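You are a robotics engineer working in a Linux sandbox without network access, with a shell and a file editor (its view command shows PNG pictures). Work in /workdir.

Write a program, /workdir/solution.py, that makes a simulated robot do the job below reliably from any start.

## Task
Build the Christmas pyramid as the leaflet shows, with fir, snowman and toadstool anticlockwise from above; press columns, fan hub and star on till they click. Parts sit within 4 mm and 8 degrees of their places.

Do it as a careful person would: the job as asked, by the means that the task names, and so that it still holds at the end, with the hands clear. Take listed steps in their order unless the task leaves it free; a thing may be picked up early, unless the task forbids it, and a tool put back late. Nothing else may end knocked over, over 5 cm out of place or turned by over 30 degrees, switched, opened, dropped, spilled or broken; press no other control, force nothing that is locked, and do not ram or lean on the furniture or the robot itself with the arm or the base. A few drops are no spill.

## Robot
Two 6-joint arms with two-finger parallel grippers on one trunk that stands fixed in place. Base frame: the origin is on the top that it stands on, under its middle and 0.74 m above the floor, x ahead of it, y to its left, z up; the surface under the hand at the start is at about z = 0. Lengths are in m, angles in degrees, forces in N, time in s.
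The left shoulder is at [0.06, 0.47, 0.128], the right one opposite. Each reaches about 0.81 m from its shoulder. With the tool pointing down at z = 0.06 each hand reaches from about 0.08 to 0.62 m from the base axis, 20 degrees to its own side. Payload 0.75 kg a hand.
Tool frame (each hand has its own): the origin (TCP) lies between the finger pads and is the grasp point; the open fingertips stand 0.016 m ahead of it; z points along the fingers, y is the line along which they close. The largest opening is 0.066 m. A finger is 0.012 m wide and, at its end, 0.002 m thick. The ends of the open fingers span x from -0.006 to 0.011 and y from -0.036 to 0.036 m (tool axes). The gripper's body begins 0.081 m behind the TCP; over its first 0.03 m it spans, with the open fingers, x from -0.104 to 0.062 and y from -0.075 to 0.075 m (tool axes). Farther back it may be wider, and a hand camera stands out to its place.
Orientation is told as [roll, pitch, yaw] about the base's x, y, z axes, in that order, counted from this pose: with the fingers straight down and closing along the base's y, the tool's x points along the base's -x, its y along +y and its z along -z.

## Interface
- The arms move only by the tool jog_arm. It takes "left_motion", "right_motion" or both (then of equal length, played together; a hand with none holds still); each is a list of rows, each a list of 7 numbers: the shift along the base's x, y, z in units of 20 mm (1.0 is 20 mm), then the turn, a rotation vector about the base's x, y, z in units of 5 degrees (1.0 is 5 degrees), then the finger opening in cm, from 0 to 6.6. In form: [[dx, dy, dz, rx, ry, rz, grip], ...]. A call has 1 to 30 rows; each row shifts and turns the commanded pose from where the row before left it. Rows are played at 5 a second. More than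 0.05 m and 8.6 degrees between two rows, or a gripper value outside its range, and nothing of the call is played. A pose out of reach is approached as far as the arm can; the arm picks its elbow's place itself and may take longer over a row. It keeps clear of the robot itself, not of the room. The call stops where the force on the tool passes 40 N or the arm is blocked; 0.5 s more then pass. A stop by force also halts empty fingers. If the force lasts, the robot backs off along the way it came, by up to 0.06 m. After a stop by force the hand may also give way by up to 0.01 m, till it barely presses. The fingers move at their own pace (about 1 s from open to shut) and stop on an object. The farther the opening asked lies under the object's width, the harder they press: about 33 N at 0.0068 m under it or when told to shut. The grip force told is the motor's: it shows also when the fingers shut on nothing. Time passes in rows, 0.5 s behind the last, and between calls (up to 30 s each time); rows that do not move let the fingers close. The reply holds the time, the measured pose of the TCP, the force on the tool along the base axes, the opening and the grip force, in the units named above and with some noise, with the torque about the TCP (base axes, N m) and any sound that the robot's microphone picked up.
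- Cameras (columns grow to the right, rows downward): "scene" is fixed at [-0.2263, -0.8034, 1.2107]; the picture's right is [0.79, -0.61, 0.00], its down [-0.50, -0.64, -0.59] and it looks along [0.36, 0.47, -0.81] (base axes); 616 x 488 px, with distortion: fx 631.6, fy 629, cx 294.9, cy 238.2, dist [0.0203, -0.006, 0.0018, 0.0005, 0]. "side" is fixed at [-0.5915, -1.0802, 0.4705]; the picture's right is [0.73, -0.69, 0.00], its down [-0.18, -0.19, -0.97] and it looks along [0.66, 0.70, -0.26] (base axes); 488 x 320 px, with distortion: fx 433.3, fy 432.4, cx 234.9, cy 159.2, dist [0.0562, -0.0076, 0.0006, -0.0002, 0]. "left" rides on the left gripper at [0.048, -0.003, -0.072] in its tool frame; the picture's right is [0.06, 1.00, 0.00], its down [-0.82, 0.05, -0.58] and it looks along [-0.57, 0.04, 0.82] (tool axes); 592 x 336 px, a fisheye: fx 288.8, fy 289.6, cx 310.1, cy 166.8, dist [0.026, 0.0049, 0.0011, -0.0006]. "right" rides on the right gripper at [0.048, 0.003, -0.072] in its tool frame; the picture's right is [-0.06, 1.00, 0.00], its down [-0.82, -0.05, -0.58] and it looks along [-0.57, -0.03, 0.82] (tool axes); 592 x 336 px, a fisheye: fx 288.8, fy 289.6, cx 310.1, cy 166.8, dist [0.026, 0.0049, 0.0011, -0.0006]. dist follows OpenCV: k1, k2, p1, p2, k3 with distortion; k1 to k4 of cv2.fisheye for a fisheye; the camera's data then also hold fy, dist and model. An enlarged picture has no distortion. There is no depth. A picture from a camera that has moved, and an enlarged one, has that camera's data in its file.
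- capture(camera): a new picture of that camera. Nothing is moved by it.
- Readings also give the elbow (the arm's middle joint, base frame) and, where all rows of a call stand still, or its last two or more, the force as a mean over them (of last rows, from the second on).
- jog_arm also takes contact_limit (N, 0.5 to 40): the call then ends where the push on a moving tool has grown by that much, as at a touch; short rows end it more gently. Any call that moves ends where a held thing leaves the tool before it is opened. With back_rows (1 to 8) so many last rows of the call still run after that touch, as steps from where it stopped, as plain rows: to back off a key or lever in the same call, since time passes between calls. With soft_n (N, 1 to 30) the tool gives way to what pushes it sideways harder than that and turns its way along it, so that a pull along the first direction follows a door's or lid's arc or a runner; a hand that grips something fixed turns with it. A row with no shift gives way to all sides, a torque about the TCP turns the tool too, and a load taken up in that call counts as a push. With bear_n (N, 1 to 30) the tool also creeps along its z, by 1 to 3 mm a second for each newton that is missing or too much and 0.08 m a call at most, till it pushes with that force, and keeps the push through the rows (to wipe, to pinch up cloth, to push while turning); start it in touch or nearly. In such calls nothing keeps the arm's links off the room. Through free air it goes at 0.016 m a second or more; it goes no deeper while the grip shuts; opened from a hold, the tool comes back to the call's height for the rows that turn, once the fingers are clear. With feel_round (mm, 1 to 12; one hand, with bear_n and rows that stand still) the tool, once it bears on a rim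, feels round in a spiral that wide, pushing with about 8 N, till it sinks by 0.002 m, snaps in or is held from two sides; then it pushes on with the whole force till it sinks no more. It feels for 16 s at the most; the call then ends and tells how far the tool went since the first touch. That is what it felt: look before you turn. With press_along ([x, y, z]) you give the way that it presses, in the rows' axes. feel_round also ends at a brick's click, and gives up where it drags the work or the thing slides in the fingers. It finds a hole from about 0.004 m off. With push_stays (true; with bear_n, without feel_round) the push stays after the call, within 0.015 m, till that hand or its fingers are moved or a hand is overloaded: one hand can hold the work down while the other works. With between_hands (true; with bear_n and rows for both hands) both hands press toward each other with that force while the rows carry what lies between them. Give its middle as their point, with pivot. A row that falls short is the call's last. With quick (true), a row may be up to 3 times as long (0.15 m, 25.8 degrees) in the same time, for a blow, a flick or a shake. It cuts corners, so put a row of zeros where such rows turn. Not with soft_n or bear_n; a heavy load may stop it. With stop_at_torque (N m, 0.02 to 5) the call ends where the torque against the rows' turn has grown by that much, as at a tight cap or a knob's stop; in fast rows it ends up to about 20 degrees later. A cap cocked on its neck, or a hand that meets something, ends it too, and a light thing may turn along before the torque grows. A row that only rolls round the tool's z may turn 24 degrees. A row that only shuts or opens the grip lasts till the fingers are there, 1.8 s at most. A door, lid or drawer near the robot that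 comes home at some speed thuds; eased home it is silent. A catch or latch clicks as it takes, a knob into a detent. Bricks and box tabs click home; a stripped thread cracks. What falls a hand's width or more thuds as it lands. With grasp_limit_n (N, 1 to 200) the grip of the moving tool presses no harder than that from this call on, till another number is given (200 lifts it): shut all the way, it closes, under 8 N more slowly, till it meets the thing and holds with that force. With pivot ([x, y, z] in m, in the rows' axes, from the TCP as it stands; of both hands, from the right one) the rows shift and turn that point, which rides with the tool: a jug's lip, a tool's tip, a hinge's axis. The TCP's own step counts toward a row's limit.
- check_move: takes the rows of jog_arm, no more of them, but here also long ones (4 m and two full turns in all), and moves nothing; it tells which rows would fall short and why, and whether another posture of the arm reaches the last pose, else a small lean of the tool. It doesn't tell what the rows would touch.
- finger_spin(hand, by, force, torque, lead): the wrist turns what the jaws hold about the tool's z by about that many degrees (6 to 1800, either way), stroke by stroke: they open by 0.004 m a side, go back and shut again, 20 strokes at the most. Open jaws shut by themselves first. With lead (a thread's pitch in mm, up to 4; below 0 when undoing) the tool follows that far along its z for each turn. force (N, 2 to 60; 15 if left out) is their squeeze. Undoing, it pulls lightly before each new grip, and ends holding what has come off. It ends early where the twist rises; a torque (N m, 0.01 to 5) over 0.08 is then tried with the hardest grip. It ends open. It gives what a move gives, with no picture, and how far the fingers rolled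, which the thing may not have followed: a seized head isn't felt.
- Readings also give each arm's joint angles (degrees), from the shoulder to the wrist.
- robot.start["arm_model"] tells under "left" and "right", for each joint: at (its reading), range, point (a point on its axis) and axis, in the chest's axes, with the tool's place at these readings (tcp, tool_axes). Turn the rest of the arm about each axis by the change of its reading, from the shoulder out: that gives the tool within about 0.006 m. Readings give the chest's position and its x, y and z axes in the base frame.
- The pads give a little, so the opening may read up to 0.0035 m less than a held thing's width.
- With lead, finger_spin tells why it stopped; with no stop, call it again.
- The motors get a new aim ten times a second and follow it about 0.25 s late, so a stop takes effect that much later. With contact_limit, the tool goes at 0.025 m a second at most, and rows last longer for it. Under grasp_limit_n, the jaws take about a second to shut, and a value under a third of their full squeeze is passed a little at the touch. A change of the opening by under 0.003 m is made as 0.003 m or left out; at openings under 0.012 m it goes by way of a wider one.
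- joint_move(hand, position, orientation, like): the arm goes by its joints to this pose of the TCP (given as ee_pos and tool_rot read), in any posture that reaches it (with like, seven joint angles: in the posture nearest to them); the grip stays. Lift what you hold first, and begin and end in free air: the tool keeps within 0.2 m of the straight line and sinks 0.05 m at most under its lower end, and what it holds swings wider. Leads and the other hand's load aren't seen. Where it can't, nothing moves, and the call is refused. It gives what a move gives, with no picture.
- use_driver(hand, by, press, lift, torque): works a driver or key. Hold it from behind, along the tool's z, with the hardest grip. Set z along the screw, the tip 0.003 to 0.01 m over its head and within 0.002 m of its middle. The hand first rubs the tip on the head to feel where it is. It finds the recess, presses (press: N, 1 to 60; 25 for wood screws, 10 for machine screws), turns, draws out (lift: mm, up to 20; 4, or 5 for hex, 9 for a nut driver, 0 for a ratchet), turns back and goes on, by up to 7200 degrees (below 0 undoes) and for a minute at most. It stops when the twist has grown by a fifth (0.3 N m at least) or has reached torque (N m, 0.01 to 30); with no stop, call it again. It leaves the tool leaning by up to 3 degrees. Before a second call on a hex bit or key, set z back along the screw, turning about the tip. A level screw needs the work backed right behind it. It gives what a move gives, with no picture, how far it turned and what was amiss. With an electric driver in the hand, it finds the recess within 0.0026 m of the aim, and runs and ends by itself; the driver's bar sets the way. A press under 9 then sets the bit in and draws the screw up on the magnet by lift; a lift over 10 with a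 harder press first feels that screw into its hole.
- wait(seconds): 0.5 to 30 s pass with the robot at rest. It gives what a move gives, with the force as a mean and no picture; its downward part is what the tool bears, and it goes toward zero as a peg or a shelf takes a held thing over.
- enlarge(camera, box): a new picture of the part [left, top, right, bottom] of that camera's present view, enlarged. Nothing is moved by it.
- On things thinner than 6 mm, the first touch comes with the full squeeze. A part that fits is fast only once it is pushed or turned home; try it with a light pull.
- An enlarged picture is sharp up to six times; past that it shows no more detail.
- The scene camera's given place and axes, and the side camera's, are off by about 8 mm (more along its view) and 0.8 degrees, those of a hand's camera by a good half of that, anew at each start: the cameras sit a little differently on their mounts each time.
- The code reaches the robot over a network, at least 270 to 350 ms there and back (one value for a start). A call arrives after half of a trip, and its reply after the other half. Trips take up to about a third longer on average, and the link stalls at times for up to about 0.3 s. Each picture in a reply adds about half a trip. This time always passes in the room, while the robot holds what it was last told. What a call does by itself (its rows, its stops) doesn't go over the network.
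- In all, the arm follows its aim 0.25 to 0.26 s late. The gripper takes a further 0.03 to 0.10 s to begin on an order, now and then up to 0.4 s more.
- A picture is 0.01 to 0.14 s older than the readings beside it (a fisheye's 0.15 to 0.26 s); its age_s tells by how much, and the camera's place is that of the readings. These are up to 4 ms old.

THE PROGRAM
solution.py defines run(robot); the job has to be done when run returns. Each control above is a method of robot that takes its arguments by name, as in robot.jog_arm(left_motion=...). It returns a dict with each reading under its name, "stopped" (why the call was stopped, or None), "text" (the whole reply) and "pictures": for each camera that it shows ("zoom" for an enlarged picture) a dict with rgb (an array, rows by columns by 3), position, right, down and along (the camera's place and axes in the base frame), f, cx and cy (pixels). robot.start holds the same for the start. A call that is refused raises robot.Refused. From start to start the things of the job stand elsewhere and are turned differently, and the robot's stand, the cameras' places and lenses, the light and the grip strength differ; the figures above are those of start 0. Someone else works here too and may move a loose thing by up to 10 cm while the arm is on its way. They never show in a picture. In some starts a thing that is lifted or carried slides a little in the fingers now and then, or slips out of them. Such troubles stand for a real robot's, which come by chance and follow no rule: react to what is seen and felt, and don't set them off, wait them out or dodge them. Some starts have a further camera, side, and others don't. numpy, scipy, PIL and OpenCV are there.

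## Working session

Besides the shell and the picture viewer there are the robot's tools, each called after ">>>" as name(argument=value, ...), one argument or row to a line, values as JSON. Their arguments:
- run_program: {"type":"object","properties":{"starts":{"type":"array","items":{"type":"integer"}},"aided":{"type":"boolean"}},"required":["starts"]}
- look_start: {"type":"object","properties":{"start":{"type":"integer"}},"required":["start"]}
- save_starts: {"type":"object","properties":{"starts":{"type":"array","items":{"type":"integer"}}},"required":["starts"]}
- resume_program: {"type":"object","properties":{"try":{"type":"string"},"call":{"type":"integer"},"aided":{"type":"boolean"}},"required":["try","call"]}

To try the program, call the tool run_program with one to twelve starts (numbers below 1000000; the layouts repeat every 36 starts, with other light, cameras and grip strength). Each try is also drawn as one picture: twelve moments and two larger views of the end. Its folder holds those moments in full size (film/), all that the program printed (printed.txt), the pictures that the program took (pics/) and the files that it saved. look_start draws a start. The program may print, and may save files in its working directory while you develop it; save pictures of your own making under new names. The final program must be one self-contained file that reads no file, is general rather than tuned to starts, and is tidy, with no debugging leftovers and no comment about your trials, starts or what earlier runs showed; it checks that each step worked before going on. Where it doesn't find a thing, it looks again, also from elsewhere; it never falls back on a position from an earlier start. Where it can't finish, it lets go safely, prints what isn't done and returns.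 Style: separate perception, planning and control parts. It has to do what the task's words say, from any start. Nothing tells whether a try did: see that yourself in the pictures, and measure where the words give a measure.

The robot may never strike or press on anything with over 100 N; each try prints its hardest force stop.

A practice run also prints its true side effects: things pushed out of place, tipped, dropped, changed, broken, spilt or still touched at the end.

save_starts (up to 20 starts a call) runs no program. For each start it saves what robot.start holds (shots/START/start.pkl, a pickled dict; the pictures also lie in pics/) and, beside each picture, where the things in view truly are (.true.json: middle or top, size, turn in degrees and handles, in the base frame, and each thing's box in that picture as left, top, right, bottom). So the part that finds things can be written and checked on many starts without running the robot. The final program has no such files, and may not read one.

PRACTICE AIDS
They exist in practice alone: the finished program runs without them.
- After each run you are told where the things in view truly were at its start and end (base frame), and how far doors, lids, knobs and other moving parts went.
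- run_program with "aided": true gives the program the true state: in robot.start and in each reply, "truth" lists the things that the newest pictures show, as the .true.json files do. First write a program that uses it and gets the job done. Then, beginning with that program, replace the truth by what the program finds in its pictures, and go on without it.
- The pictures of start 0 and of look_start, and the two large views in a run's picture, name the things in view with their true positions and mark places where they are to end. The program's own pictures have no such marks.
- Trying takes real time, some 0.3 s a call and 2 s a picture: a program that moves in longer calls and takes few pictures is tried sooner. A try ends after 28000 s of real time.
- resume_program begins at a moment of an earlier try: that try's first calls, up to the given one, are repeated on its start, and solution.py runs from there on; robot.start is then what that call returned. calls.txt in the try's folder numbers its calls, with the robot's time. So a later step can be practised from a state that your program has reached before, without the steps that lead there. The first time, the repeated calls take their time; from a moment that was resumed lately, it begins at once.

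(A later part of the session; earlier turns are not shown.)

```bash
cd /workdir; cat dev/eng.py dev/ex.py dev/s0.py; cat solution.py | head -80; cat shots/3/pics/000_scene.true.json | head -c 3000
```

```text
import glob,os,pickle,time,sys,json
for _f in sorted(glob.glob('/workdir/src/*.py')):
    exec(compile(open(_f).read(),_f,'exec'),globals())
np.set_printoptions(precision=3,suppress=True,linewidth=170)
def overlay(view,bodies,scenery=(),up=1,crop=False):
    im=np.ascontiguousarray(view.rgb[...,::-1]); im=cv2.resize(im,None,fx=up,fy=up,interpolation=cv2.INTER_CUBIC)
    allp=[]
    for i,(m,p) in enumerate(bodies):
        if p is None: continue
        o=Outline(view,m,p,list(scenery)+[b for j,b in enumerate(bodies) if j!=i and b[1] is not None],most=700)
        for u,pl in zip(o.pixels,o.plain):
            cv2.circle(im,tuple(np.rint(((u+.5)*up-.5)*8).astype(int)),6,(0,255,0) if pl else (255,0,255),-1,cv2.LINE_AA,3)
        allp.append(o.pixels)
    if crop and allp and len(np.vstack(allp)):
        a=np.vstack(allp)*up; c=(a.min(0)+a.max(0))/2; w=max(np.ptp(a,axis=0).max()*0.62,40)
        M=np.array([[crop/2/w,0,-(c[0]-w)*crop/2/w],[0,crop/2/w,-(c[1]-w)*crop/2/w]]); im=cv2.warpAffine(im,M,(crop,crop),flags=cv2.INTER_LINEAR)
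    return im
def sheet(ims,out='/tmp/a.png',cols=3,size=None,labels=None):
    if size: ims=[cv2.resize(m,None,fx=size/max(m.shape[:2]),fy=size/max(m.shape[:2]),interpolation=cv2.INTER_AREA) for m in ims]
    h=max(m.shape[0] for m in ims); w=max(m.shape[1] for m in ims)
    W=np.zeros((h*((len(ims)+cols-1)//cols),w*cols,3),np.uint8)
    for i,m in enumerate(ims):
        y,x=i//cols*h,i%cols*w; W[y:y+m.shape[0],x:x+m.shape[1]]=m
        cv2.putText(W,str(labels[i] if labels else i),(x+3,y+13),0,0.45,(0,255,255),1,cv2.LINE_AA)
    cv2.imwrite(out,W)
def loadpic(path):
    p=json.load(open(path[:-4]+'.json')); p['rgb']=cv2.imread(path)[...,::-1].copy(); return p
"""exploration helpers v2"""
from eng import *
T0=time.time()
def toolpose(r,h): return frame(Rotation.from_euler('xyz',r[h+'_tool_rot'],degrees=True).as_matrix()@TOOL_DOWN,r[h+'_ee_pos'])
def ori(yaw,pitch,roll=0): return rot(EZ*yaw*DEG)@rot(EY*pitch*DEG)@rot(EX*roll*DEG)@TOOL_DOWN
class A:
    def __init__(s,robot,h,log,limit=600):
        s.rb=robot; s.h=h; s.r=robot.start; s.cmd=toolpose(s.r,h); s.grip=6.6; s.log=log; s.limit=limit
        s.ch=Chain(s.r['arm_model'][h],np.array([0,0,0.128])); s.pic=s.r['pictures'][h]; s.mount=inverse(s.cmd)@told_pose(s.pic); s.lens=Lens(s.pic)
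    def pose(s): return toolpose(s.r,s.h)
    def ok(s,G): return s.ch.leeway(s.ch.solve(G))>2*DEG
    def rows(s,poses):
        out=[];c=s.cmd
        for G in poses:
            t=twist_between(c,G); out.append([float(x) for x in np.r_[t[:3]/0.02,t[3:]/DEG/5,s.grip]]); c=G
        return out
    def path(s,*Gs):
        ps=[];c=s.cmd
        for G in Gs:
            a,b=s.ch.solve(c),s.ch.solve(G); t=twist_between(c,G)
            n=int(np.ceil(max(norm(t[:3])/0.03,np.abs(b-a).max()/DEG/5,norm(t[3:])/DEG/5.5,1)))
            ps+=[s.ch.forward(a+(b-a)*k/n) for k in range(1,n+1)]; c=G
        return ps
    def play(s,ps,**k):
        if time.time()-T0>s.limit: raise TimeoutError
        for i in range(0,len(ps),30):
            s.r=s.rb.jog_arm(**{s.h+'_motion':s.rows(ps[i:i+30])},**k); s.cmd=ps[i:i+30][-1]
            if s.r['stopped'] or 'out of reach' in s.r['text']:
                print('STOP',s.r['stopped'],[l for l in s.r['text'].split('\n') if 'out of' in l]); s.cmd=s.pose(); return False
        return True
    def go(s,*Gs,still=1,**k):
        ps=s.path(*Gs); return s.play(ps+ps[-1:]*still,**k)
    def setgrip(s,g,**k): s.grip=g; return s.play([s.cmd],**k)
    def az(s,P): return np.degrees(np.arctan2(P[1]-s.ch.shoulder[1],P[0]-s.ch.shoulder[0]))
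    def lookpose(s,P,dist,yaw,pitch,roll=0,up=0):
        R=ori(yaw,pitch,roll); d=R@s.mount[:3,:3]@np.array([0,-np.sin(up*DEG),np.cos(up*DEG)])
        return frame(R,np.asarray(P)-d*dist-R@s.mount[:3,3])
    def lift(s,G,z):
        for k in range(12):
            U=shifted(G,[0,0,max(0,z-k*0.01-G[2,3])])
            if s.ok(U): return U
        return G
    def park(s): s.go(s.lift(s.cmd,0.25),frame(ori(0,-10),[0.33,s.ch.shoulder[1]*1.06,0.28]))
    def shot(s,P,size,name,**extra):
        C=s.pose()@s.mount; uv=s.lens.project(apply(inverse(C),[P]))[0]; w=min(167,size/norm(C[:3,3]-P)*289/2)
        uv=np.clip(uv,[w,w],[592-w,336-w]); box=[int(max(0,uv[0]-w)),int(max(0,uv[1]-w)),int(min(592,uv[0]+w)),int(min(336,uv[1]+w))]
        z=s.rb.enlarge(camera=s.h,box=box)['pictures']['zoom']
        s.log.append(dict(name=name,hand=s.h,r=s.r,zoom=z,cmd=s.cmd.copy(),P=P,**extra))
    def full(s,name):
        s.log.append(dict(name=name,hand=s.h,r=s.r,zoom=s.rb.capture(camera=s.h)['pictures'][s.h],cmd=s.cmd.copy()))
    def view(s,P,dist,yaw,pitch,size,name,up=0.22,roll=0,off=0):
        G=s.lookpose(P,dist,yaw,pitch,roll,off)
        if not s.ok(G): print('no',name); return
        s.go(s.lift(s.cmd,up),s.lift(G,up),G,still=2); s.shot(np.array(P),size,name)
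def truths(robot):
    t={}
    for x in robot.start['truth']: t.setdefault(x['name'].split()[-1],[]).append(np.array(x['centre']))
    return t
from shapefit import *
from ex import *
S0=pickle.load(open('/workdir/shots/0/start.pkl','rb'))
CH={h:Chain(S0['arm_model'][h],np.array([0,0,0.128])) for h in('left','right')}
CAL={'left':([0.1,-0.32,-0.43,-0.85,-0.11,1.88],[4.47,3.38,-5.26,0.5,-0.2,0.15],[0.26,-1.04,2.65]),'right':([-1.39,-0.06,0.03,3.76,-0.08,-4.15],[2.57,0.15,1.75,-0.14,-0.21,-0.18],[0.32,1.31,-0.76])}
def calview(e,key='zoom'):
    pic=e[key]; h=e.get('hand') or min(CH,key=lambda h:norm(np.array(pic['position'])-e['r'][h+'_ee_pos'])); T=toolpose(e['r'],h); o,m,b=CAL[h]
    C=CH[h].forward(CH[h].solve(T)+np.array(o)*DEG)@nudged(inverse(T)@told_pose(pic),np.array(m)*[MM,MM,MM,DEG,DEG,DEG])
    return View(pic,shifted(C,-np.array(b)*MM))
V={}
for run in('005','008'):
    for e in pickle.load(open(f'/workdir/runs/{run}_start0/log.pkl','rb')):
        if e['name'] not in('cal','hyst','finger','fingerz'): V[e['name']+run[-1]+('b' if e['name']+run[-1] in V else '')]=calview(e)
def grid(v,axis,out,zr,rr=20,ppm=6):
    """picture resampled on the upright plane through the axis that faces the camera"""
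    d=unit(np.r_[(np.array(axis)[:2]-v.eye[:2]),0]); s=np.cross(d,EZ); r,z=np.meshgrid(np.arange(-rr,rr,1/ppm),np.arange(zr[1],zr[0],-1/ppm))
    X=np.r_[axis[:2],0]+(r[...,None]*s+z[...,None]*EZ)*MM; im=sample(np.ascontiguousarray(v.rgb[...,::-1]),v.project(X.reshape(-1,3)).reshape(r.shape+(2,)))
    for k in range(0,zr[1],5):
        y=int((zr[1]-k)*ppm); cv2.line(im,(0,y),(8,y),(0,255,255)); 
        if k%10==0: cv2.putText(im,str(k),(10,y+4),0,0.35,(0,255,255))
    for k in range(-15,16,5): cv2.line(im,(int((rr+k)*ppm),0),(int((rr+k)*ppm),8),(0,255,255))
    print('elev',np.degrees(np.arctan2(v.eye[2]-zr[1]*MM/2,norm(np.array(axis)[:2]-v.eye[:2]))))
    return im
L9=pickle.load(open('/workdir/runs/009_start0/log.pkl','rb'))
for i,e in enumerate(L9): V[i]=calview(e)
def plane(v,pose,xr,yr,ppm,gamma=1,step=10):
    a,b=np.meshgrid(np.arange(*xr,1/ppm),np.arange(yr[1],yr[0],-1/ppm)); X=apply(pose,np.c_[a.ravel(),b.ravel(),0*a.ravel()]*MM)
    im=sample(np.ascontiguousarray(v.rgb[...,::-1]),v.project(X).reshape(a.shape+(2,))); im=(255*(im/255.)**gamma).astype(np.uint8)
    for k in range(-400,400,step):
        p=int((k-xr[0])*ppm); q=int((yr[1]-k)*ppm); cv2.line(im,(p,0),(p,8),(0,255,255)); cv2.line(im,(0,q),(8,q),(0,255,255))
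        if k%(2*step)==0: cv2.putText(im,str(k),(p-8,22),0,0.35,(0,255,255)); cv2.putText(im,str(k),(10,q+4),0,0.35,(0,255,255))
    return im
import sys; sys.path.insert(0,'/workdir/dev')
from ex import *
def run(robot):
    log=[]
    try: main(robot,log)
    finally: pickle.dump(log,open('log.pkl','wb'))
def main(robot,log):
    X=Arm(robot,'right'); ch=X.chain; tip=np.array([0,0,.03]); which=0 if robot.start['right_ee_pos'][1]<-.40 else 1
    G=frame(ori(0,0),[.36,-.47,.27]); X.reply=robot.joint_move(hand='right',position=G[:3,3].tolist(),orientation=[0,0,0]); X.aim=ch.solve(G)
    G=[frame(ori(0,-35),[.59,-.47,.2]),frame(ori(15,-15),[.53,-.47,.19])][which]
    def aims(A,B,n,s=None):
        qs=[ch.solve(nudged(A,twist_between(A,B)*k/n)) for k in range(n+1)]
        if s is None: s=np.sign(qs[-1]-qs[0])*(np.abs(qs[-1]-qs[0])>.1*DEG)
        return [q-ch.give(q)[0]+s*ch.give(q)[1] for q in qs]
    qs=np.linspace(X.joints,ch.solve(G),12)[1:]; X.follow(qs)
    for name,off,n,tail in [('v2',[0,0,.012],2,0),('v4',[0,0,.012],4,0),('v12',[0,0,.012],12,0),('long',[0,0,.03],5,0),('slant',[0,.008,.012],4,0),('slant12',[0,.008,.012],12,0),('rad',[-.012,0,.012],4,0),('out',[.012,0,.012],4,0)]:
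        U=shifted(G,off)
        for k in range(10):
            X.play(aims(G,U,2)+aims(U,G,n)); log.append((name,apply(X.tool,tip)-apply(G,tip),X.joints-ch.solve(G),ch.solve(G)-ch.solve(U)))
    for k in range(10):
        X.play(aims(G,shifted(G,[0,0,.03]),3)+aims(shifted(G,[0,0,.03]),shifted(G,[0,0,.012]),4)); 
        for z in (8,4,0):
            H=shifted(G,[0,0,z*MM]); X.play(aims(shifted(H,[0,0,.004]),H,2)[1:]); log.append(('stage%d'%z,apply(X.tool,tip)-apply(H,tip),X.joints-ch.solve(H),np.zeros(6)))
{"time_s": 0.0, "things": [{"name": "round pyramid base", "centre": [0.346, 0.015, 0.023], "size": [0.21, 0.21, 0.045], "yaw": -89.0, "tilt": 0, "foot_top_z": [0.0, 0.045], "box": [245, 235, 322, 284]}, {"name": "spindle turntable", "centre": [0.118, -0.126, 0.068], "size": [0.103, 0.103, 0.135], "yaw": -20.0, "tilt": 0, "foot_top_z": [0.0, 0.135], "box": [361, 229, 399, 281]}, {"name": "little fir", "centre": [0.33, -0.229, 0.028], "size": [0.028, 0.028, 0.055], "yaw": -27.0, "tilt": 0, "foot_top_z": [0.0, 0.055], "box": [334, 207, 343, 223]}, {"name": "little snowman", "centre": [0.267, -0.147, 0.026], "size": [0.027, 0.027, 0.052], "yaw": -151.0, "tilt": 0, "foot_top_z": [0.0, 0.052], "box": [336, 227, 345, 246]}, {"name": "little toadstool", "centre": [0.307, -0.365, 0.021], "size": [0.028, 0.028, 0.041], "yaw": 85.0, "tilt": 0, "foot_top_z": [0.0, 0.041], "box": [367, 192, 376, 206]}, {"name": "thin taper", "centre": [0.383, -0.448, 0.04], "size": [0.014, 0.014, 0.068], "yaw": -75.0, "tilt": 0, "foot_top_z": [0.006, 0.074], "box": [363, 163, 368, 181]}, {"name": "thin taper", "centre": [0.436, -0.434, 0.04], "size": [0.014, 0.014, 0.068], "yaw": -75.0, "tilt": 0, "foot_top_z": [0.006, 0.074], "box": [347, 160, 352, 177]}, {"name": "thin taper", "centre": [0.49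, -0.42, 0.04], "size": [0.014, 0.014, 0.068], "yaw": -75.0, "tilt": 0, "foot_top_z": [0.006, 0.074], "box": [331, 156, 336, 172]}, {"name": "three-armed yoke", "centre": [0.448, -0.198, 0.006], "size": [0.143, 0.127, 0.011], "yaw": -86.0, "tilt": 0, "foot_top_z": [0.0, 0.011], "box": [297, 203, 330, 230]}, {"name": "fan vane", "centre": [0.353, 0.39, 0.03], "size": [0.095, 0.04, 0.036], "yaw": 180.0, "tilt": 2, "foot_top_z": [0.011, 0.049], "box": [167, 315, 199, 342]}, {"name": "fan vane", "centre": [0.515, 0.356, 0.008], "size": [0.095, 0.04, 0.036], "yaw": 17.0, "tilt": 40, "foot_top_z": [-0.028, 0.043], "box": [131, 290, 168, 303]}, {"name": "fan vane", "centre": [0.449, 0.492, 0.008], "size": [0.095, 0.04, 0.036], "yaw": 11.0, "tilt": 40, "foot_top_z": [-0.028, 0.043], "box": [106, 330, 144, 348]}, {"name": "fan vane", "centre": [0.319, 0.277, 0.008], "size": [0.095, 0.04, 0.036], "yaw": 63.0, "tilt": 40, "foot_top_z": [-0.028, 0.043], "box": [208, 305, 244, 327]}, {"name": "fan vane", "centre": [0.452, 0.224, 0.025], "size": [0.095, 0.04, 0.036], "yaw": 29.0, "tilt": 32, "foot_top_z": [-0.015, 0.066], "box": [185, 267, 220, 282]}, {"name": "fan vane", "centre": [0.254, 0.408, 0.008], "size": [0.095, 0.04, 0.036], "yaw": 52.0, "tilt": 40, "foot_top_z": [-0.028, 0.043], "box": [187, 350, 228, 371]}, {"name": "turned column", "centre": [0.369, -0.394, 0.078], "size": [0.022, 0.022, 0.118], "yaw": -75.0, "tilt": 0, "foot_top_z": [0.019, 0.137], "box": [356, 156, 365, 190]}]}
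```

View /workdir/start0/pics/000_scene.png

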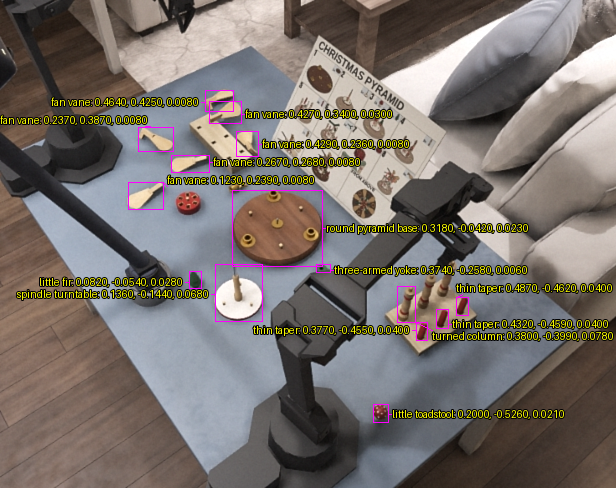

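```bash
cd /workdir; cat dev/c2.py | head -70; python - <<'E'
import pickle
S=pickle.load(open('/workdir/shots/0/start.pkl','rb'))
print(S.keys()); print(S['text'][:1500]); print(S['arm_model']['right'])
E
cat runs/014_start0/calls.txt | head -5; ls runs/014_start0; python -c "import cv2,scipy,numpy;print(cv2.__version__,scipy.__version__,numpy.__version__)"; nproc; free -m
```

```text
from ex import *
from scipy.optimize import least_squares
D=pickle.load(open('cal008.pkl','rb')); s0=pickle.load(open('/workdir/shots/0/start.pkl','rb'))
def torques(ch,q):
    ax,pt,T=ch.links(q)
    coms=[(1,0.8,(pt[1]+pt[2])/2),(2,0.7,(pt[2]+pt[3])/2),(4,0.1,pt[3]),(5,0.75,apply(T,[0.0,0,-0.115]))]
    return np.array([sum(m*9.81*ax[j]@np.cross(c-pt[j],-EZ) for l,m,c in coms if l>=j) for j in range(6)])
for h in ['left','right']:
    ch=Chain(s0['arm_model'][h],np.array([0,0,0.128])); E=[d for d in D if d['h']==h and d['name']!='hyst']
    for d in E:
        d['Q']=ch.solve(d['tool']); d['mount']=inverse(d['tool'])@d['cam']; d['obs']=inverse(d['cam'])@d['fit']; d['tq']=torques(ch,d['Q'])
        d['fr']=np.sign(ch.solve(d['cmd'])-d['Q']); d['lag']=ch.solve(d['cmd'])-d['Q']
        d['W']=np.linalg.cholesky(d['info']).T
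    def res(x,use,ret=False):
        out=[];raw=[]
        for d in E:
            dq=x[:6]*DEG
            if 'g' in use: dq=dq+x[18:24]*DEG*d['tq']
            if 'b' in use: dq=dq+x[24:30]*DEG*np.tanh(d['tq']/0.05)
            if 'f' in use: dq=dq+x[30:36]*DEG*d['fr']
            T=ch.forward(d['Q']+dq); T=frame(rot(np.r_[x[36:38],0]*DEG)@T[:3,:3],ch.shoulder+rot(np.r_[x[36:38],0]*DEG)@(T[:3,3]-ch.shoulder)*(1+x[38]/100)) if 't' in use else T
            C=T@nudged(d['mount'],x[6:12]*[MM,MM,MM,DEG,DEG,DEG])
            B=upright([.318+x[12]*MM,-.042+x[13]*MM,x[14]*MM],x[15]*DEG)
            t=twist_between(d['fit'],d['cam']@inverse(C)@B); out.append(d['W']@t); raw.append(t*[1e3,1e3,1e3,57,57,57])
        if ret: return np.array(raw)
        return np.r_[np.concatenate(out)/2,x/np.r_[[3]*6,[4]*3,[1]*3,.5,.5,1,1,1,1,[2]*6,[1]*6,[1]*6,1,1,1]]
    for use in ['','g','gb','gf','gbf','gbft']:
        r=least_squares(res,np.zeros(39),args=(use,),loss='soft_l1'); x=r.x; raw=res(x,use,True)
        print(h,use,'cost',round(r.cost),'rms',np.round(raw.std(0),2)); print('  off',x[:6].round(2),'mount',x[6:12].round(2),'base',x[12:16].round(2))
        print('  g',x[18:24].round(2),'b',x[24:30].round(2),'f',x[30:36].round(2),'t',x[36:].round(2))
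    print(np.round([np.r_[d['tq'],d['lag']/DEG] for d in E],2))
dict_keys(['stopped', 'text', 'time_s', 'left_ee_pos', 'left_tool_rot', 'left_ft_force', 'left_moment', 'left_finger_gap', 'left_finger_force', 'left_joint angles', 'left_elbow', 'right_ee_pos', 'right_tool_rot', 'right_ft_force', 'right_moment', 'right_finger_gap', 'right_finger_force', 'right_joint angles', 'right_elbow', 'chest position', 'chest axes', 'pictures', 'arm_model'])
time_s: 0.0
left_ee_pos: [0.396, 0.4696, 0.2623]
left_tool_rot: [0.1, 1.1, -0.3]
left_ft_force: [-0.1, 0.3, 0.2]
left_moment: [0.04, 0.01, -0.01]
left_finger_gap: 0.066
left_finger_force: 0.1
left_joint angles: [0.2, -3.5, 0.0, 87.6, -0.1, 97.0, -0.2]
left_elbow: [0.1009, 0.4699, 0.4309]
right_ee_pos: [0.3766, -0.4104, 0.2685]
right_tool_rot: [-0.4, 1.1, -0.4]
right_ft_force: [-0.4, -0.1, 0.7]
right_moment: [-0.03, 0.0, -0.02]
right_finger_gap: 0.066
right_finger_force: 0.0
right_joint angles: [10.8, -5.9, 0.0, 89.1, -0.1, 98.0, 11.1]
right_elbow: [0.088, -0.4647, 0.433]
chest position: [0.0, 0.0001, 0.1279]
chest axes: [[1.0, -0.0002, 0.0], [0.0002, 1.0, 0.0], [0.0, 0.0, 1.0]]
{'at': [10.76, -5.9, 0.0, 89.07, -0.14, 97.99, 11.09], 'range': [[-175.0, 175.0], [-104.0, 70.0], [0.0, 0.0], [2.0, 178.0], [-175.0, 175.0], [-105.0, 126.0], [-175.0, 175.0]], 'point': [[0.06, -0.47, -0.048], [0.06, -0.47, 0.0], [0.06, -0.47, 0.0], [0.0879, -0.4647, 0.3046], [0.283, -0.4276, 0.3284], [0.3805, -0.4091, 0.3402], [0.3785, -0.4097, 0.2355]], 'axis': [[0.0, 0.0, 1.0], [-0.1867, 0.9824, 0.0], [0.0, 0.0, 0.0], [-0.1867, 0.9824, 0.0], [0.9754, 0.1854, 0.1189], [-0.1864, 0.9825, -0.0023], [-0.0194, -0.0061, -0.9998]], 'slides': [False, False, False, False, False, False, False], 'tcp': [0.3767, -0.4103, 0.1405], 'tool_axes': [[-0.9998, 0.0068, 0.0186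], [0.0067, 1.0, -0.0062], [-0.0186, -0.0061, -0.9998]]}
1 1.1 s joint_move
2 4.4 s jog_arm
3 6.4 s jog_arm
4 8.4 s jog_arm
5 10.5 s jog_arm
calls.txt
film
film.png
log.pkl
pics
printed.txt
solution.py
4.12.0 1.16.1 2.3.5
2
               total        used        free      shared  buff/cache   available
Mem:            3984         356        3608          13         241        3628
Swap:              0           0           0
```

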